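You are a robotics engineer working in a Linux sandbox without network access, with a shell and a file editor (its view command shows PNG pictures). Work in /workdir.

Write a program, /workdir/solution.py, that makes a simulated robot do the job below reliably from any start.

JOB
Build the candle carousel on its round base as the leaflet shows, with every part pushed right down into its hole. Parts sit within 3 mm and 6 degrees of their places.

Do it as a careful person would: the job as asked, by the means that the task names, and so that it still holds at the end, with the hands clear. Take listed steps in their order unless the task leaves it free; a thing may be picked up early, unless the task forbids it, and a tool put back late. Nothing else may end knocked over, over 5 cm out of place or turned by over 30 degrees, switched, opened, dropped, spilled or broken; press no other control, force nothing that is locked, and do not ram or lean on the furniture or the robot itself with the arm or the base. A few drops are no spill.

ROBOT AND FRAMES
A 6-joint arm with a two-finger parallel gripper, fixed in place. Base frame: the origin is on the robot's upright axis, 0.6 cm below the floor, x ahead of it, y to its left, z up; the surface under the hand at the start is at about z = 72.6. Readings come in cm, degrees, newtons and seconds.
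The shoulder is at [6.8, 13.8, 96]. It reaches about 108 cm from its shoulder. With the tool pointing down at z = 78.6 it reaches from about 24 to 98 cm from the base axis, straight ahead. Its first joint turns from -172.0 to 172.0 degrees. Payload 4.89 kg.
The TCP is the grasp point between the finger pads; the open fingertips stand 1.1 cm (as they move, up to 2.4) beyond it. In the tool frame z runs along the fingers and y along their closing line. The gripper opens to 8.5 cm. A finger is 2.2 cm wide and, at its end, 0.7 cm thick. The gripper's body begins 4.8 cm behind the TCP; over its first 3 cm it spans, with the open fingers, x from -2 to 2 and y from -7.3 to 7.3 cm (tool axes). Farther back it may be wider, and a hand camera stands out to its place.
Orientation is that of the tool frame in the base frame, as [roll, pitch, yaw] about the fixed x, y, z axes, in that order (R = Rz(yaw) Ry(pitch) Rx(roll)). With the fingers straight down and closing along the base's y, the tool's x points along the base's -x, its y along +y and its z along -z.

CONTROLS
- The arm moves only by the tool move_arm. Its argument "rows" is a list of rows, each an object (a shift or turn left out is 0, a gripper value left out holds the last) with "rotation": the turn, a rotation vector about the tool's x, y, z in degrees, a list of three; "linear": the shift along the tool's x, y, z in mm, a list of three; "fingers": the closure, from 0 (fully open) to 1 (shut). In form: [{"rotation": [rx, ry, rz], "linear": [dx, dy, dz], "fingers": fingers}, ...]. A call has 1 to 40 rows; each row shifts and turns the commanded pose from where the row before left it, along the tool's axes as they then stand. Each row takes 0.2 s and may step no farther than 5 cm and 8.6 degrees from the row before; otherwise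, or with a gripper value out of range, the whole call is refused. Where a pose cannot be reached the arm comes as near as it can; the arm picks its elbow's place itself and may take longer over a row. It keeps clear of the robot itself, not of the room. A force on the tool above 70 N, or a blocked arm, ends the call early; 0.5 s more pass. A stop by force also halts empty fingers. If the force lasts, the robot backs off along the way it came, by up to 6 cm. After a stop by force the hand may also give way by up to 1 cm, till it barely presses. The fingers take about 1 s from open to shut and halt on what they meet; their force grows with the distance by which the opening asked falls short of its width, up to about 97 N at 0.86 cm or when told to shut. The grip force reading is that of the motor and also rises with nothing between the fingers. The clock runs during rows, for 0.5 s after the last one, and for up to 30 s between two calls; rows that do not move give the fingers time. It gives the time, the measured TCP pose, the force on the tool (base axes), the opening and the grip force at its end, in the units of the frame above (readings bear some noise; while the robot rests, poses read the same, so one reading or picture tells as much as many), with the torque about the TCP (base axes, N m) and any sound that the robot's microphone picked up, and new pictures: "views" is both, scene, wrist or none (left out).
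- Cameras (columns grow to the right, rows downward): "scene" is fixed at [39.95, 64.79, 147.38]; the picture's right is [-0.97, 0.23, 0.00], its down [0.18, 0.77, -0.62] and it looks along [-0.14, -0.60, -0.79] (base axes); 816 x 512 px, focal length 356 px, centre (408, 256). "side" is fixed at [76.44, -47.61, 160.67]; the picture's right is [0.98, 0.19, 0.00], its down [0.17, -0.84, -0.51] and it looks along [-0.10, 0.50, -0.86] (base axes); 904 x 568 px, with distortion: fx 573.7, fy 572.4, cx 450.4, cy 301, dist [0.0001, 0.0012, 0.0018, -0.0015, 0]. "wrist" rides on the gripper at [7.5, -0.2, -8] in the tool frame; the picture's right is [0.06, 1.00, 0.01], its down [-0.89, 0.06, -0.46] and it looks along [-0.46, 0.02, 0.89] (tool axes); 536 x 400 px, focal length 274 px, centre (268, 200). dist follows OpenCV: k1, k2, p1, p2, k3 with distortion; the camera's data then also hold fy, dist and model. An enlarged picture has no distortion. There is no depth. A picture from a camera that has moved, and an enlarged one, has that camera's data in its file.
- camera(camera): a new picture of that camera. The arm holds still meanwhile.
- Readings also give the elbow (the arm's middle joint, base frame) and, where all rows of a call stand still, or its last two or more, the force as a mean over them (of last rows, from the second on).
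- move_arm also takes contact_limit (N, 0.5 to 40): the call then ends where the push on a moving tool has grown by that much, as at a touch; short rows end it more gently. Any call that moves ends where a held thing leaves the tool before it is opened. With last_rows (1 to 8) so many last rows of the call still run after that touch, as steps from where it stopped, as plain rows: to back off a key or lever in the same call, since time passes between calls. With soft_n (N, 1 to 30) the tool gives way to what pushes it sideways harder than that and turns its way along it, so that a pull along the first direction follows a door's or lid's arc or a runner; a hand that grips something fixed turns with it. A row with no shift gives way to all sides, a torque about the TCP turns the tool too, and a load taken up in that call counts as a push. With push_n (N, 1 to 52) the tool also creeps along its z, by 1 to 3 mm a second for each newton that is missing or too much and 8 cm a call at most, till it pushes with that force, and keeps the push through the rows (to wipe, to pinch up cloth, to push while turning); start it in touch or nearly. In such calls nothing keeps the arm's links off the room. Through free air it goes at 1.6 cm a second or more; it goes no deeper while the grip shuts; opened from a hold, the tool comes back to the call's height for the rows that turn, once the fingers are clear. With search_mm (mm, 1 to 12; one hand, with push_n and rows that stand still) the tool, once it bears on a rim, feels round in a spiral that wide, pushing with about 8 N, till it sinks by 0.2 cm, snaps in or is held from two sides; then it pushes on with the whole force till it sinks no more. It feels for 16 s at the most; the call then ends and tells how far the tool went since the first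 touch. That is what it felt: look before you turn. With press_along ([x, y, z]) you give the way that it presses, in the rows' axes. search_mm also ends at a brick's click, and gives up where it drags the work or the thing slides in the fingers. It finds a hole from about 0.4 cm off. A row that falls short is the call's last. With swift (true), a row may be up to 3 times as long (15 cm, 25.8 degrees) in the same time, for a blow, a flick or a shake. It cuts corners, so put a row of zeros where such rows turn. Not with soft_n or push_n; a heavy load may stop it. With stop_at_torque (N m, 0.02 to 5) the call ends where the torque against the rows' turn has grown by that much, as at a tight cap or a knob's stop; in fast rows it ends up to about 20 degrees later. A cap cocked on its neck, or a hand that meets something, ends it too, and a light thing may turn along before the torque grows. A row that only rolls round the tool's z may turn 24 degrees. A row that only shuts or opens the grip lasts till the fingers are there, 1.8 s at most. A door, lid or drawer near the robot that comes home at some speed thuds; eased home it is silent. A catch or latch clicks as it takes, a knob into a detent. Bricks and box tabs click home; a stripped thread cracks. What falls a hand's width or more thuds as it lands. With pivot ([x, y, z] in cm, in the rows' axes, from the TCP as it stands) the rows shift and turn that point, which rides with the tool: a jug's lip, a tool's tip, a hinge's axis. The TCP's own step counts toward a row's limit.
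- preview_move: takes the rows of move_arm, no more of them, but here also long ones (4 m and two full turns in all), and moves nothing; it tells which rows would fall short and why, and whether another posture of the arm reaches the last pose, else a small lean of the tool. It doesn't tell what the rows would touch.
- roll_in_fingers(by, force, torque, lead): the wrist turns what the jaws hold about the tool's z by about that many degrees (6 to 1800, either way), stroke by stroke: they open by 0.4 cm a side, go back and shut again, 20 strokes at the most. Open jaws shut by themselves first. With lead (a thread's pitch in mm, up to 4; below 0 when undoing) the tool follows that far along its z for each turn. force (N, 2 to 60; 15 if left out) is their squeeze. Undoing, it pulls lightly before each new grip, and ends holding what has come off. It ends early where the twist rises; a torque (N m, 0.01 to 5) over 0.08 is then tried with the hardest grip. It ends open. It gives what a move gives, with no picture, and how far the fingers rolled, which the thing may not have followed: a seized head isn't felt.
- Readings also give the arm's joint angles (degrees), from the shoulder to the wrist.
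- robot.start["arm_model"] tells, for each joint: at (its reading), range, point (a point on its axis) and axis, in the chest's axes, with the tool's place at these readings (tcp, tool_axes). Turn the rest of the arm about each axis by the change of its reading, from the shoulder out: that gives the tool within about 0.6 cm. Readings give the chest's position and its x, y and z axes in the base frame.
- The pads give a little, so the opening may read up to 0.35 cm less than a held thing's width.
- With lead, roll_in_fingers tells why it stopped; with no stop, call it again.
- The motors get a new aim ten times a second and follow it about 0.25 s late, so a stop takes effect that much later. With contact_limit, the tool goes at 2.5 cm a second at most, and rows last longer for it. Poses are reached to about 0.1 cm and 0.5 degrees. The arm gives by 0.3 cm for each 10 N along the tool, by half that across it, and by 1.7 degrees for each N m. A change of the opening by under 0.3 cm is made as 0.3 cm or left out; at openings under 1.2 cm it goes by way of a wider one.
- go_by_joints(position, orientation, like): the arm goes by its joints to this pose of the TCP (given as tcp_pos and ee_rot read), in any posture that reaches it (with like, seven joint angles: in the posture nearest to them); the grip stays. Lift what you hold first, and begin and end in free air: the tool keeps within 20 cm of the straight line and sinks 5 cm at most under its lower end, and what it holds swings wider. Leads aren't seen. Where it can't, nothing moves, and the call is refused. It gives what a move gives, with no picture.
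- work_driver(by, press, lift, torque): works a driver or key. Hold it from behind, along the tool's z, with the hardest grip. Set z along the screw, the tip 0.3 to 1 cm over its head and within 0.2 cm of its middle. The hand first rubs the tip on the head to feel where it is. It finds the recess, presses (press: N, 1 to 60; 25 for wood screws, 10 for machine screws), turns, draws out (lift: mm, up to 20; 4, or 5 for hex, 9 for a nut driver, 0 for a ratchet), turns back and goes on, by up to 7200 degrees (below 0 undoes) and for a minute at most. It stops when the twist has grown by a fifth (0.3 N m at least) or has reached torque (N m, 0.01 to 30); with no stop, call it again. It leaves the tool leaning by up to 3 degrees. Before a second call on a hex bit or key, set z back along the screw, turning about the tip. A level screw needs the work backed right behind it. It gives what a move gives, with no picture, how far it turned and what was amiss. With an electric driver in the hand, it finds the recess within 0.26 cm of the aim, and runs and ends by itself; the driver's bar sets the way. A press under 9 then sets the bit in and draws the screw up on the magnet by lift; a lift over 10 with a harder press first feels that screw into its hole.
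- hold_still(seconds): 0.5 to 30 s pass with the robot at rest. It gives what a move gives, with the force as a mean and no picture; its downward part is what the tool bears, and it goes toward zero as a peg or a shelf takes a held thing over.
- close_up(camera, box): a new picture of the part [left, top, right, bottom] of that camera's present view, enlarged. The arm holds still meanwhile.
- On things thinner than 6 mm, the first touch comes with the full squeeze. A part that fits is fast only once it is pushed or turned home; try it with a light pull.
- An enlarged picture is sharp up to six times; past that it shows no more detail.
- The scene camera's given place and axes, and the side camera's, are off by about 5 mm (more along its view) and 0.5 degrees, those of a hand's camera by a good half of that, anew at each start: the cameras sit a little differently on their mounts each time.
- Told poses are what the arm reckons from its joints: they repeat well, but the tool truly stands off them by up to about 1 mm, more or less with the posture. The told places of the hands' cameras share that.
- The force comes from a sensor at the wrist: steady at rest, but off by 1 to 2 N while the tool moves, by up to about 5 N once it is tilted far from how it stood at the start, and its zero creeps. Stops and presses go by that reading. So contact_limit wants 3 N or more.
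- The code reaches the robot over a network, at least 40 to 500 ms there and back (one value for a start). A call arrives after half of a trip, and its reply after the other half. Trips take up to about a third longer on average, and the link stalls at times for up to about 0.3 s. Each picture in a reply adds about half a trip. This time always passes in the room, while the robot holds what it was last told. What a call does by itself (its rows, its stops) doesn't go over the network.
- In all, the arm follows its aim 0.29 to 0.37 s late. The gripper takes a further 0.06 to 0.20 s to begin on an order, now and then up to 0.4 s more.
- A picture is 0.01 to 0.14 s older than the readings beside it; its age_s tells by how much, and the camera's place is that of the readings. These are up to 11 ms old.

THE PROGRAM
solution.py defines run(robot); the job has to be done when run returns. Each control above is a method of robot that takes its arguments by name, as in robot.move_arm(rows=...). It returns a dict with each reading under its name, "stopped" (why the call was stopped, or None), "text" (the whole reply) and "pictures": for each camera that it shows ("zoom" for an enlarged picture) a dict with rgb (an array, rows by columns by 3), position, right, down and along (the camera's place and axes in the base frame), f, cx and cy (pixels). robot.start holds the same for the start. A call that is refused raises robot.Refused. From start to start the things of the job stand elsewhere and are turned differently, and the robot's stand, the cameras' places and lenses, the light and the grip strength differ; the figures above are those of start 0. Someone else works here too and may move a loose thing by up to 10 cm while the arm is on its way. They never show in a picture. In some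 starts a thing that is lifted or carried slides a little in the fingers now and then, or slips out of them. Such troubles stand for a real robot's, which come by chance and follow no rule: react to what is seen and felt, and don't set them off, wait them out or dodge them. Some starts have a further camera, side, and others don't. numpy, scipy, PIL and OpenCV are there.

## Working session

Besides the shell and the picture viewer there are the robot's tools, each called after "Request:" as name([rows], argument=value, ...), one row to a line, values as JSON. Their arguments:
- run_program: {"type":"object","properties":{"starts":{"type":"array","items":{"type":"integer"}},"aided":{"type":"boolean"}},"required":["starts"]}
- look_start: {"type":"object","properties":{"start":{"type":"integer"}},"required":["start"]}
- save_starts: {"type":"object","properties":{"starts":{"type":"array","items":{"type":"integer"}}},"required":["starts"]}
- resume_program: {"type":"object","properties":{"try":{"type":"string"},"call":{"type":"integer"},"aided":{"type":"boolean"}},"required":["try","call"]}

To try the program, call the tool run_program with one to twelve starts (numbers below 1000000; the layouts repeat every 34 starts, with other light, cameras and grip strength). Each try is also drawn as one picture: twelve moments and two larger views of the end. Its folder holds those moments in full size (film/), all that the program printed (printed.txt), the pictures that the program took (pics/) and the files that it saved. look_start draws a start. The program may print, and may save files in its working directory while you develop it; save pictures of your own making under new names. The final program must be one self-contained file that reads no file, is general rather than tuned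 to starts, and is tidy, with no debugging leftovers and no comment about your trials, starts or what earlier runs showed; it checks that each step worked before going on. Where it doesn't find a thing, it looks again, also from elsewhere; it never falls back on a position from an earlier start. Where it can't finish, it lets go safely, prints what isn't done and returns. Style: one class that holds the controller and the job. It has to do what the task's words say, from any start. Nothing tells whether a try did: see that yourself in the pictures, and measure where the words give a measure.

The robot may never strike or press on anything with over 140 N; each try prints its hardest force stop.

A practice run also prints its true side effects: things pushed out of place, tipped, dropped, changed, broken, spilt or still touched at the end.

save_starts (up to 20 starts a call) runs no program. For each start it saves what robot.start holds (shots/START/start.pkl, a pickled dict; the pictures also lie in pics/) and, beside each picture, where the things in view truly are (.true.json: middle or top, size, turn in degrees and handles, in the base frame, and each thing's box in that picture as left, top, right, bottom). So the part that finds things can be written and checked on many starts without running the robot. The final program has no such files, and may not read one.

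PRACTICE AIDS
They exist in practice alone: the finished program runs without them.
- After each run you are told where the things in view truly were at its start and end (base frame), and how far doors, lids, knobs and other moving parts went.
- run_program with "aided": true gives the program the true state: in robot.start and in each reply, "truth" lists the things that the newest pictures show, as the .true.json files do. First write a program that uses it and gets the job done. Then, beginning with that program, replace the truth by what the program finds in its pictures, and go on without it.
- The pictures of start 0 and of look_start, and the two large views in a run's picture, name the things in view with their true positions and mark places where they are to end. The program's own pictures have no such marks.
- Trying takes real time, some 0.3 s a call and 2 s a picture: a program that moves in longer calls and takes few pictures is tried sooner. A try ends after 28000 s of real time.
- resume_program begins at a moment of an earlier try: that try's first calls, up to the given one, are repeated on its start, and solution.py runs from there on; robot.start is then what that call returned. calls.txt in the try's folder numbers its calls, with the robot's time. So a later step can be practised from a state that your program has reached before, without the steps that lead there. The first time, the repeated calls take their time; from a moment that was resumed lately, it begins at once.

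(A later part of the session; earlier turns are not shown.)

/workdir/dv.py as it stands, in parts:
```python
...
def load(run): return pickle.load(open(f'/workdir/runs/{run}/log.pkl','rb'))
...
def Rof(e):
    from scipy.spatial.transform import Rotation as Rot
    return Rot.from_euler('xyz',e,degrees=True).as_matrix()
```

View /workdir/v/a.png

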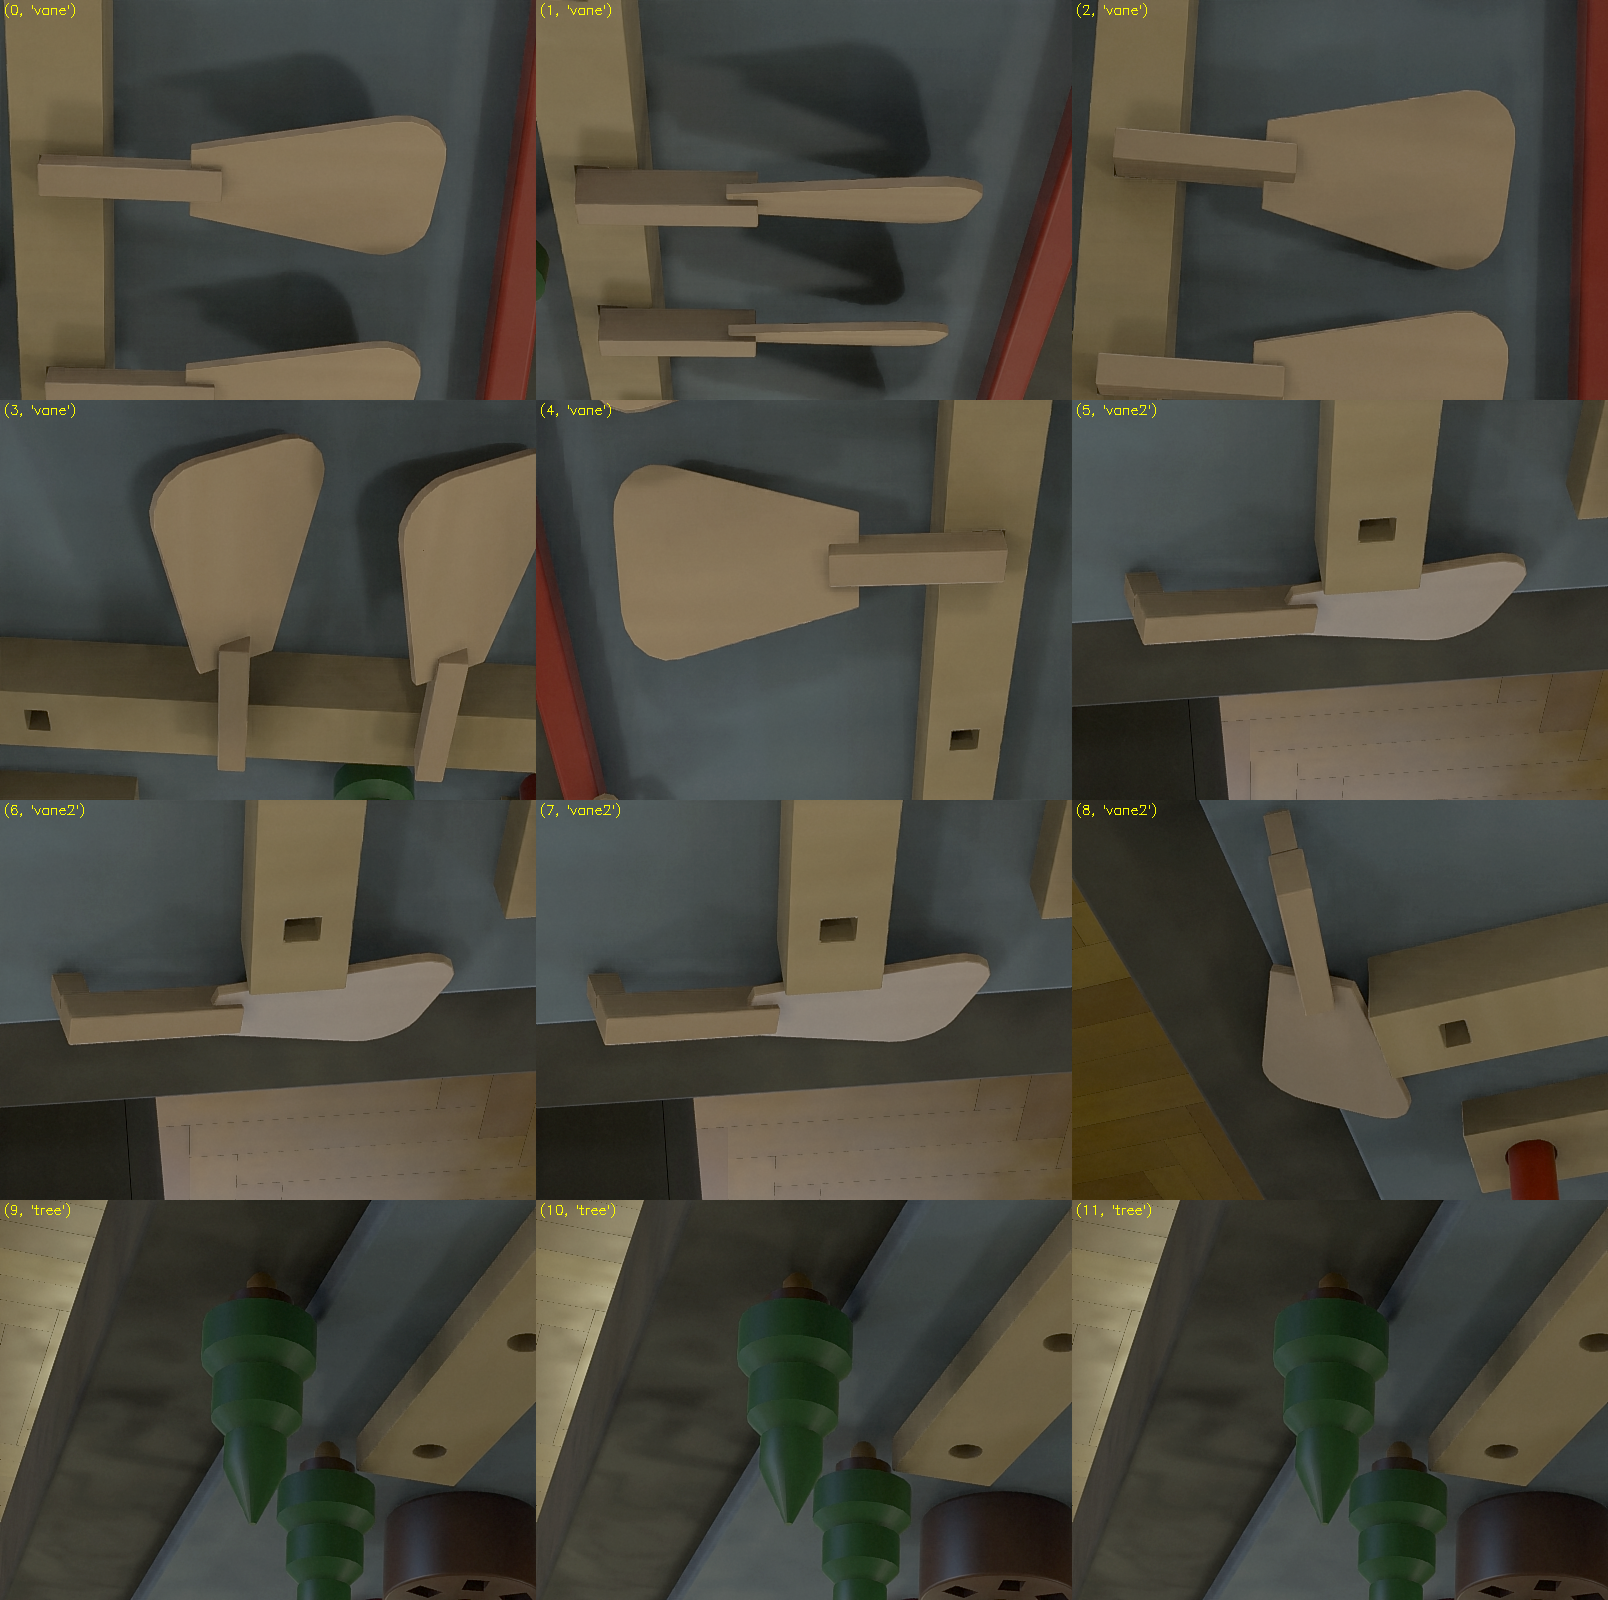

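View /workdir/v/b.png

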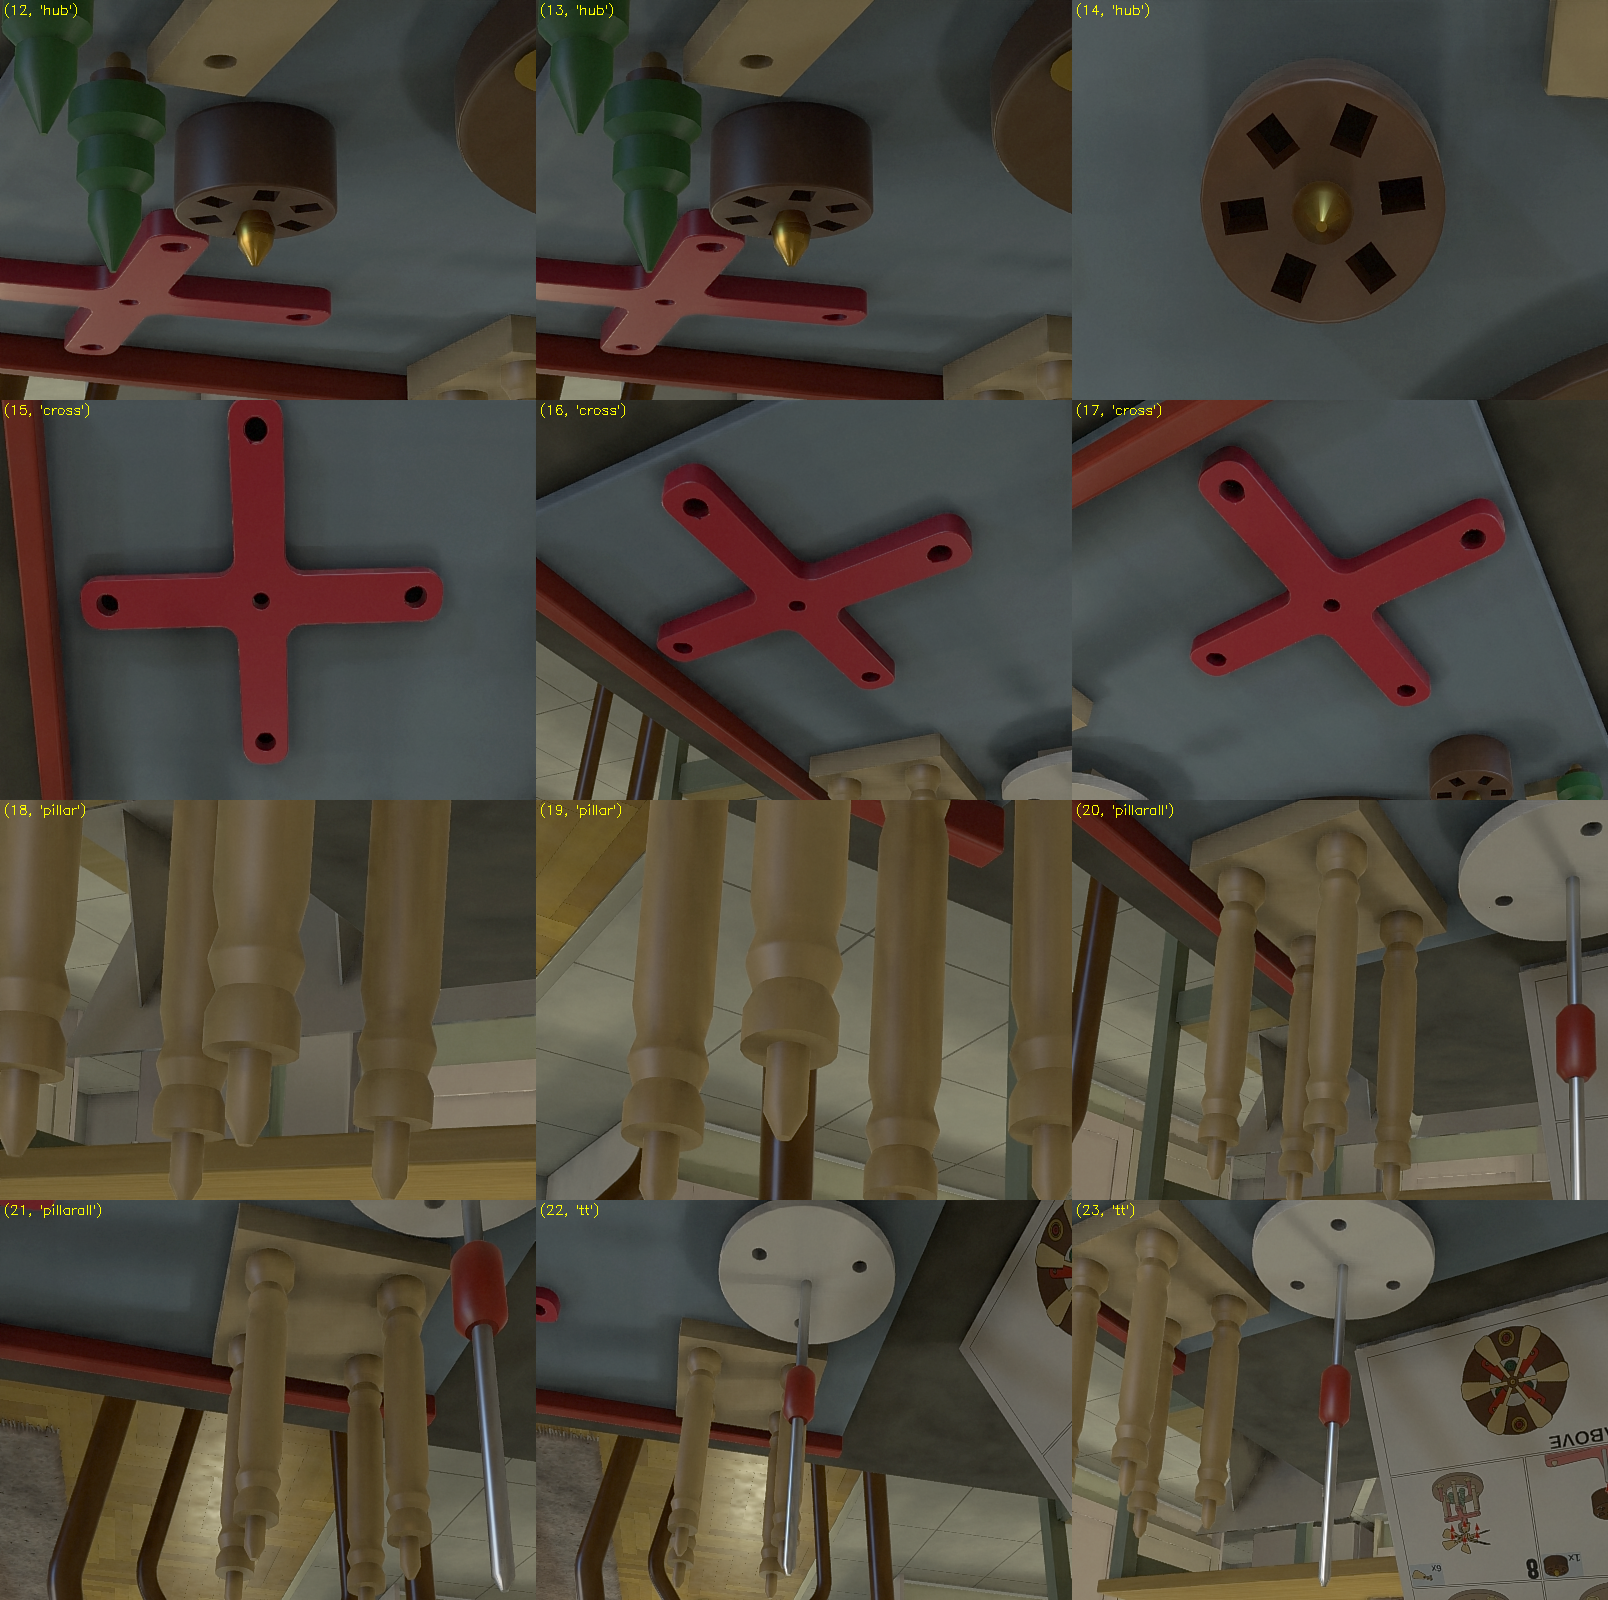

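View /workdir/v/c.png

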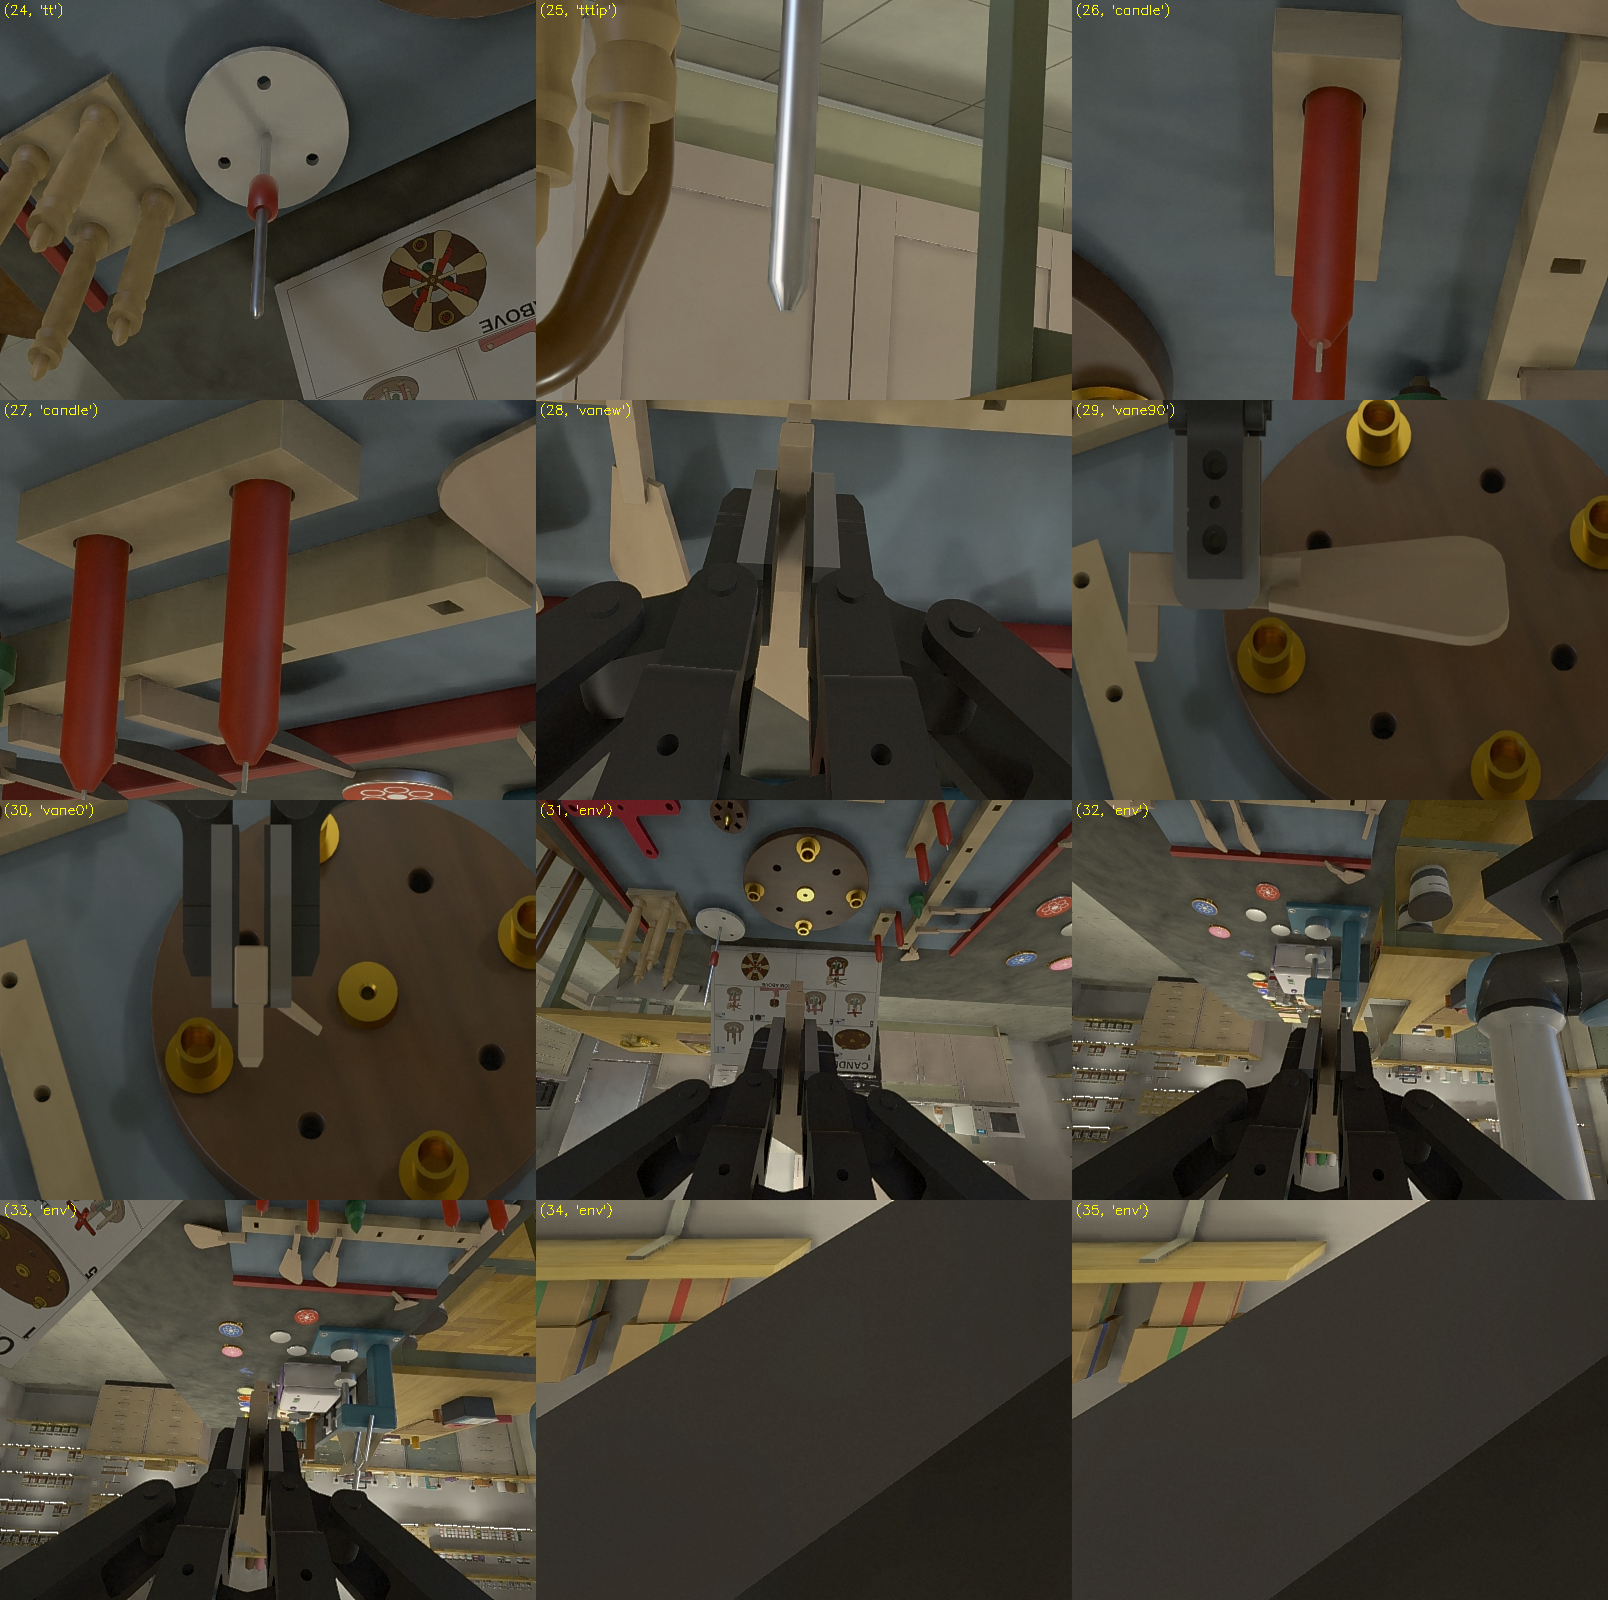

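```bash
cd /workdir; cat > src/a_geometry.py <<'E'
"""Builds the candle carousel: turntable, trees, pillars, cross, candles, hub and vanes, in the leaflet's order.

Every thing is a small solid model. Its pose comes from fitting the model's edges to hand-camera pictures, and
grips and ways are chosen by their clearance in the same models. Lengths are in cm, poses are 4 x 4 matrices.
"""
from functools import lru_cache
from itertools import product
from types import SimpleNamespace as Record

import cv2
import numpy as np
from scipy import ndimage
from scipy.spatial.transform import Rotation

X, Y, Z = np.eye(3)


# ---------------------------------------------------------------- poses

def unit(v):
    return v / np.maximum(np.linalg.norm(v, axis=-1, keepdims=True), 1e-12)


def pose(rotation=np.eye(3), place=(0, 0, 0)):
    rotation, place = np.asarray(rotation), np.asarray(place)
    out = np.zeros(np.broadcast_shapes(rotation.shape[:-2], place.shape[:-1]) + (4, 4))
    out[..., :3, :3], out[..., :3, 3], out[..., 3, 3] = rotation, place, 1
    return out


def shift(place):
    return pose(place=place)


def spin(vector):
    """The rotation matrix of a rotation vector in radians."""
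    vector = np.asarray(vector, float)
    return Rotation.from_rotvec(vector.reshape(-1, 3)).as_matrix().reshape(vector.shape[:-1] + (3, 3))


def turn(axis, degrees):
    return pose(spin(np.radians(degrees)[..., None] * axis))


def rotvec(matrix):
    return Rotation.from_matrix(matrix[..., :3, :3]).as_rotvec()


def inv(at):
    back = np.swapaxes(at[..., :3, :3], -1, -2)
    return pose(back, -(back @ at[..., :3, 3:])[..., 0])


def put(at, points):
    """Points of a thing's own frame, in the frame in which the thing stands at that pose (or those poses)."""
    points = np.asarray(points, float)
    if points.ndim == 1:
        return at[..., :3, :3] @ points + at[..., :3, 3]
    return points @ np.swapaxes(at[..., :3, :3], -1, -2) + at[..., None, :3, 3]


def about(point, motion):
    return shift(point) @ motion @ shift(-np.asarray(point))


def swing(a, b):
    """The least rotation that takes direction a to direction b."""
    a, b = unit(a), unit(b)
    axis = np.cross(a, b)
    return pose(spin(unit(axis) * np.arctan2(np.linalg.norm(axis, axis=-1), np.sum(a * b, -1))[..., None]))


def angle(a, b):
    return np.degrees(np.arccos(np.clip(np.sum(unit(a) * unit(b), -1), -1, 1)))


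def wrap(degrees):
    return (degrees + 180) % 360 - 180


def ring(radius, count, start=0.0, z=0.0):
    a = np.radians(start + np.arange(count) * 360 / count)
    return np.stack([radius * np.cos(a), radius * np.sin(a), np.full(count, z)], 1)


# ---------------------------------------------------------------- solids

EDGE_STEP = 0.12
FOLD, RIDGE, ROUND, RIM = range(4)


def edge_rows(start, end, first, second, sort, step=EDGE_STEP):
    """Samples along straight edges: point, direction, the normals of the two faces, sort of edge, length."""
    rows = []
    for a, b, n, m in zip(*np.broadcast_arrays(start, end, first, second)):
        length = np.linalg.norm(b - a)
        count = int(length / step + 0.937) or 1
        points = a + (b - a) * (np.arange(count)[:, None] + 0.5) / count
        rows.append(np.hstack([points, np.tile([*(b - a) / length, *n, *m, sort, length / count], (count, 1))]))
    return np.vstack(rows)


def outline_distance(outline, cell=0.025, border=1.0):
    """A function that gives the signed distance of points of a plane from a polygon."""
    low = outline.min(0) - border
    size = np.ceil((outline.max(0) + border - low) / cell).astype(int)
    grid = np.stack(np.meshgrid(*map(np.arange, size), indexing="ij"), -1) * cell + low
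    nearest, inside = np.full(size, np.inf), np.zeros(size, bool)
    for a, b in zip(outline, np.roll(outline, -1, 0)):
        along = np.clip((grid - a) @ (b - a) / max((b - a) @ (b - a), 1e-12), 0, 1)
        nearest = np.minimum(nearest, np.linalg.norm(grid - a - along[..., None] * (b - a), axis=-1))
        if a[1] != b[1]:
            crossing = a[0] + (grid[..., 1] - a[1]) * (b[0] - a[0]) / (b[1] - a[1])
            inside ^= ((a[1] > grid[..., 1]) != (b[1] > grid[..., 1])) & (grid[..., 0] < crossing)
    table = np.where(inside, -nearest, nearest)

    def distance(u, v):
        u, v = (u - low[0]) / cell, (v - low[1]) / cell
        i, j = np.clip(u, 0, size[0] - 1), np.clip(v, 0, size[1] - 1)
        return table[(i + 0.5).astype(int), (j + 0.5).astype(int)] + cell * np.hypot(u - i, v - j)
    return distance


def solid(colour, distance, edges, pieces, at):
    at = np.eye(4) if at is None else at
    back = inv(at)
    edges[:, :3] = put(at, edges[:, :3])
    edges[:, 3:12] = (edges[:, 3:12].reshape(-1, 3) @ at[:3, :3].T).reshape(-1, 9)
    pieces = [put(at, piece) for piece in pieces]
    corners = np.vstack(pieces)
    return Record(colour=colour, distance=lambda p: distance(put(back, p)), edges=edges, pieces=pieces,
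                  low=corners.min(0), high=corners.max(0))


def turned(colour, profile, at=None):
    """A body of revolution; the profile lists (radius, height) from the foot to the top."""
    profile = np.array(profile, float)
    whole = np.vstack([[0, profile[0, 1]], profile, [0, profile[-1, 1]]])
    normals = unit(np.diff(whole, axis=0)[:, ::-1] * [1, -1])
    count = int(np.clip(profile[:, 0].max() * 20, 40, 120)) // 4 * 4
    spokes, between = ring(1, count), ring(1, count, 180 / count)
    circles = [r * spokes + z * Z for r, z in profile]
    edges = []
    for i, circle in enumerate(circles):
        below, above = normals[i], normals[i + 1]
        convex, sharp = below[0] * above[1] > below[1] * above[0], below @ above < 0.82
        if convex or sharp:
            edges.append(edge_rows(circle, np.roll(circle, -1, 0), below[0] * between + below[1] * Z,
                                   above[0] * between + above[1] * Z,
                                   FOLD if not convex else RIDGE if sharp else ROUND, 1.0))
        if i + 1 < len(circles) and abs(above[0]) > 0.05:
            faces = above[0] * between + above[1] * Z
            edges.append(edge_rows(circle, circles[i + 1], faces, np.roll(faces, 1, 0), ROUND))
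    flat = lru_cache(None)(lambda: outline_distance(np.vstack([profile, profile[::-1] * [-1, 1]])))
    return solid(colour, lambda p: flat()(np.hypot(p[:, 0], p[:, 1]), p[:, 2]), np.vstack(edges),
                 [np.vstack([a[::2], b[::2]]) for a, b in zip(circles, circles[1:])], at)


def slab(colour, outline, bottom, top, at=None, flat=None, step=EDGE_STEP):
    """A convex outline, anticlockwise, drawn out between two heights."""
    outline = np.array(outline, float)
    lower, upper = (np.c_[outline, np.full(len(outline), z)] for z in (bottom, top))
    sides = unit(np.cross(np.roll(lower, -1, 0) - lower, Z))
    edges = [edge_rows(lower, np.roll(lower, -1, 0), -Z, sides, RIDGE, step),
             edge_rows(upper, np.roll(upper, -1, 0), Z, sides, RIDGE, step),
             edge_rows(lower, upper, sides, np.roll(sides, 1, 0), RIDGE if len(outline) == 4 else ROUND, step)]
    table = lru_cache(None)(lambda: flat or outline_distance(outline))

    def distance(p):
        return corner_distance(table()(p[:, 0], p[:, 1]), np.maximum(bottom - p[:, 2], p[:, 2] - top))
    return solid(colour, distance, np.vstack(edges), [np.vstack([lower, upper])], at)


def corner_distance(a, b):
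    return np.hypot(np.maximum(a, 0), np.maximum(b, 0)) + np.minimum(np.maximum(a, b), 0)


def box(colour, x0, x1, y0, y1, z0, z1, at=None):
    return slab(colour, [(x0, y0), (x1, y0), (x1, y1), (x0, y1)], z0, z1, at,
                lambda x, y: corner_distance(np.maximum(x0 - x, x - x1), np.maximum(y0 - y, y - y1)),
                max(EDGE_STEP, max(x1 - x0, y1 - y0, z1 - z0) / 50))


def rounded(corners):
    """An outline from corners (x, y, radius)."""
    corners, points = np.array(corners, float), []
    for before, (*corner, radius), after in zip(np.roll(corners, 1, 0), corners, np.roll(corners, -1, 0)):
        a, b = unit(before[:2] - corner), unit(after[:2] - corner)
        half = np.arccos(a @ b) / 2
        centre = corner + unit(a + b) * radius / np.sin(half)
        first, last = (corner + side * radius / np.tan(half) - centre for side in (a, b))
        points += [centre + radius * unit(first + (last - first) * t) for t in np.linspace(0, 1, 7 if radius else 1)]
    return points


def rim(outline, facing=Z):
    """The edge of a hole in a face."""
    following = np.roll(outline, -1, 0)
    walls = unit(np.cross(Z, following - outline))
    return edge_rows(outline, following, facing, walls, RIM)


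def shape(solids, holes=(), scale=1.0):
    """Solids and the rims of holes, joined into a thing of the given size."""
    edges = np.vstack([np.c_[s.edges, np.full(len(s.edges), COLOURS.index(s.colour))] for s in solids]
                      + [np.c_[hole, np.zeros(len(hole))] for hole in holes])
    corners = np.vstack([piece for s in solids for piece in s.pieces]) * scale
    low, high = corners.min(0), corners.max(0)
    return Record(solids=solids, scale=scale, low=low, high=high, middle=(low + high) / 2, corners=corners,
                  radius=np.linalg.norm(corners - (low + high) / 2, axis=1).max(),
                  points=edges[:, :3] * scale, along=edges[:, 3:6], first=edges[:, 6:9], second=edges[:, 9:12],
                  sort=edges[:, 12].astype(int), length=edges[:, 13] * scale, colour=edges[:, 14].astype(int))


def distance_to(things, points, limit):
    """Signed distances of points from the nearest of the things; exact up to the limit."""
    flat = points.reshape(-1, 3)
    limit = np.broadcast_to(limit, points.shape[:-1]).ravel()
    nearest = limit.astype(float)
    if not len(flat):
        return nearest.reshape(points.shape[:-1])
    low, high, most = flat.min(0), flat.max(0), limit.max()
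    squares = np.einsum("ij,ij->i", flat, flat)
    for thing in things:
        form = thing.shape
        middle = put(thing.pose, form.middle)
        if np.linalg.norm(middle - np.clip(middle, low, high)) > form.radius + most:
            continue
        near = np.flatnonzero(squares - flat @ (2 * middle) + middle @ middle < (form.radius + limit) ** 2)
        own = (flat[near] - thing.pose[:3, 3]) @ thing.pose[:3, :3] / form.scale
        (x, y, z), margin = own.T.copy(), limit[near] / form.scale
        for s in form.solids:
            outside = np.maximum(s.low[2] - z, z - s.high[2])
            for column, axis in ((x, 0), (y, 1)):
                outside = np.maximum(outside, np.maximum(s.low[axis] - column, column - s.high[axis]))
            close = np.flatnonzero(outside < margin)
            if len(close):
                nearest[near[close]] = np.minimum(nearest[near[close]], s.distance(own[close]) * form.scale)
    return nearest.reshape(points.shape[:-1])


def in_sight(things, points, eye):
    """Which of the points can be seen from the eye, past the things."""
    way = eye - points
    length = np.linalg.norm(way, axis=1)
    way /= length[:, None]
    gone, seen = np.full(len(points), 0.15), np.ones(len(points), bool)
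    going = np.arange(len(points))
    for step in range(22):
        free = distance_to(things, points[going] + way[going] * gone[going, None], 3.0)
        seen[going[free < 0]] = False
        gone[going] += np.maximum(free, 0) + 0.12 + 0.02 * step
        going = going[(free >= 0) & (gone[going] < length[going] - 1)]
        if not len(going):
            break
    return seen
E
cat > t2.py <<'E'
import re,numpy as np
exec(open('src/a_geometry.py').read())
def ik(T):
    z=T[...,:3,2]; W=T[...,:3,3]-24.2*z-[6,0,96]
    r=np.hypot(W[...,0],W[...,1]); q1=np.arctan2(W[...,1],W[...,0])-np.arcsin(13.4/r)
    u=np.array([np.cos(q1),np.sin(q1),0]); v=np.cross(Z,u)
    q5=np.arccos(z@v); w=unit(np.cross(z,v)); phi=np.arctan2(w@u,w[2])
    K=W-10*w; a,b=K@u,K[2]; c=(a*a+b*b-42.5**2-39.2**2)/(2*42.5*39.2); q3=np.arccos(np.clip(c,-1,1))
    q2=np.arctan2(a,b)-np.arctan2(39.2*np.sin(q3),42.5+39.2*np.cos(q3)); q4=q2+q3+np.pi/2-phi
    x=T[:3,0]; q6=np.arctan2(np.cross(-w,x)@z,-w@x)
    return np.degrees([q1,q2,q3,q4,q5,q6]).round(1)
from dv import *
for a in load('010_start0')[::2]:
    l=a['last']; print(a['tag'],ik(pose(Rof(l['ee_rot']),l['tcp_pos'])),l['joint angles'],[x[:200] for x in l['text'].split('\n') if 'short' in x])
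E
python3 t2.py; sed -n 5,16p runs/010_start0/printed.txt
```

```text
vane [ 14.2   6.4 107.  113.7  89.9 -16.6] [14.3, 6.3, 0.0, 107.0, 113.7, 90.0, -16.6] []
vane [19.9 47.6 49.5 62.8 96.3 -9.2] [19.9, 47.6, 0.0, 49.5, 62.8, 96.3, -9.2] []
vane [ 19.2  21.   88.8  85.6  97.6 175.4] [19.2, 21.1, 0.0, 88.7, 85.6, 97.6, 175.4] []
vane2 [ 17.6  20.1  90.2  86.3  95.9 175.2] [17.6, 20.0, 0.0, 90.2, 86.4, 96.0, 175.2] []
vane2 [ 37.2   5.2 118.2 109.1 121.  120.1] [37.2, 5.2, 0.0, 118.2, 109.1, 121.0, 120.1] []
tree [ 15.7  -5.3 159.  183.9 126.8  48.5] [15.6, -5.3, 0.0, 159.0, 183.8, 126.7, 48.5] []
hub [ 15.7  -5.3 159.  183.9 126.8  48.5] [15.6, -5.3, 0.0, 159.0, 183.8, 126.7, 48.5] []
hub [-23.7  15.   96.4 111.4  89.9 -54.6] [-23.7, 14.9, 0.0, 96.4, 111.5, 89.9, -54.6] []
cross [-50.6  11.8 132.3 171.8  60.4 -43.4] [-50.6, 11.8, 0.0, 132.3, 171.8, 60.4, -43.4] []
pillar [-32.4  30.1 117.5 203.4  62.4 -17.7] [-32.4, 30.1, 0.0, 117.5, 203.3, 62.4, -17.7] []
pillarall [-33.   21.9 120.2 187.   65.3 -22.7] [-33.1, 21.8, 0.0, 120.2, 186.9, 65.3, -22.7] []
tt [  6.6  24.5  91.3 140.3 122.3  49.4] [6.6, 24.5, 0.0, 91.3, 140.3, 122.2, 49.3] []
tt [-15.2  24.6  73.  112.   86.3 -14.6] [-15.2, 24.6, 0.0, 73.0, 112.0, 86.3, -14.6] []
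candle [ -67.9  -62.6  153.3   83.4   50.8 -101.5] [-67.9, -62.5, 0.0, 153.2, 83.4, 50.8, -101.5] []
vanew [  11.    21.6  118.2  140.1   89.9 -110.5] [11.0, 21.6, 0.0, 118.2, 140.1, 89.9, -110.5] []
vane0 [ -12.5   16.9   88.9  138.9  140.9 -131.1] [-12.6, 16.9, 0.0, 89.0, 138.9, 140.9, -131.1] []
env [ -26.7   13.9   76.6   50.5   67.7 -155.8] [-26.7, 13.8, 0.0, 76.6, 50.5, 67.7, -155.7] []
env [  -8.4   63.2    0.    21.9   70.7 -160.9] [-8.4, 62.7, 0.0, 1.1, 22.5, 70.7, -160.9] []
go [55.88 18.75 97.19] [51.24, 26.54, 96.4] [174.5, 24.7, 24.1] [0.7, 0.7, 1.0] None 18.1
go [47.33  4.52 94.51] [51.22, 26.06, 96.39] [175.0, 24.4, 23.3] [0.7, 2.0, 0.4] None 20.3
go [26.31  5.25 89.38] [51.1, 25.7, 96.3] [176.2, 24.3, 22.8] [1.0, 1.4, 0.0] None 22.5
go [54.28 22.05 92.04] [51.06, 25.6, 96.3] [176.2, 24.3, 22.8] [0.3, 1.3, 0.7] None 24.6
go [34.66 25.61 93.44] [38.2, 25.61, 94.18] [177.4, 33.8, 100.4] [2.6, 0.3, 0.7] stopped in row 13: the arm was blocked; the commanded pose is now the measured one 28.9
go [36.43  1.32 90.48] [36.93, 7.56, 91.43] [177.3, 46.1, 135.8] [2.7, 0.9, -0.5] None 32.2
go [ 34.58 -17.79  87.19] [36.91, 7.55, 91.42] [177.3, 46.1, 135.8] [2.3, 0.6, -0.3] None 34.6
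go [ 48.42 -26.09  88.89] [36.91, 7.55, 91.42] [177.3, 46.1, 135.8] [2.6, 0.8, -0.2] None 36.8
go [ 60.62 -29.49  88.89] [36.91, 7.55, 91.42] [177.3, 46.1, 135.8] [2.6, 0.5, -0.3] None 39.0
go [ 54.09 -16.8   95.61] [36.91, 7.55, 91.42] [177.3, 46.1, 135.8] [2.6, 0.5, -0.5] None 41.1
go [ 64.02 -10.83  98.64] [64.07, -10.84, 98.6] [179.9, 0.0, -149.0] [0.2, 0.1, -1.0] None 45.3
go [ 72.42 -22.73  97.14] [72.41, -22.77, 97.15] [180.0, 0.1, -149.1] [-0.1, -0.3, -0.5] None 48.3
```

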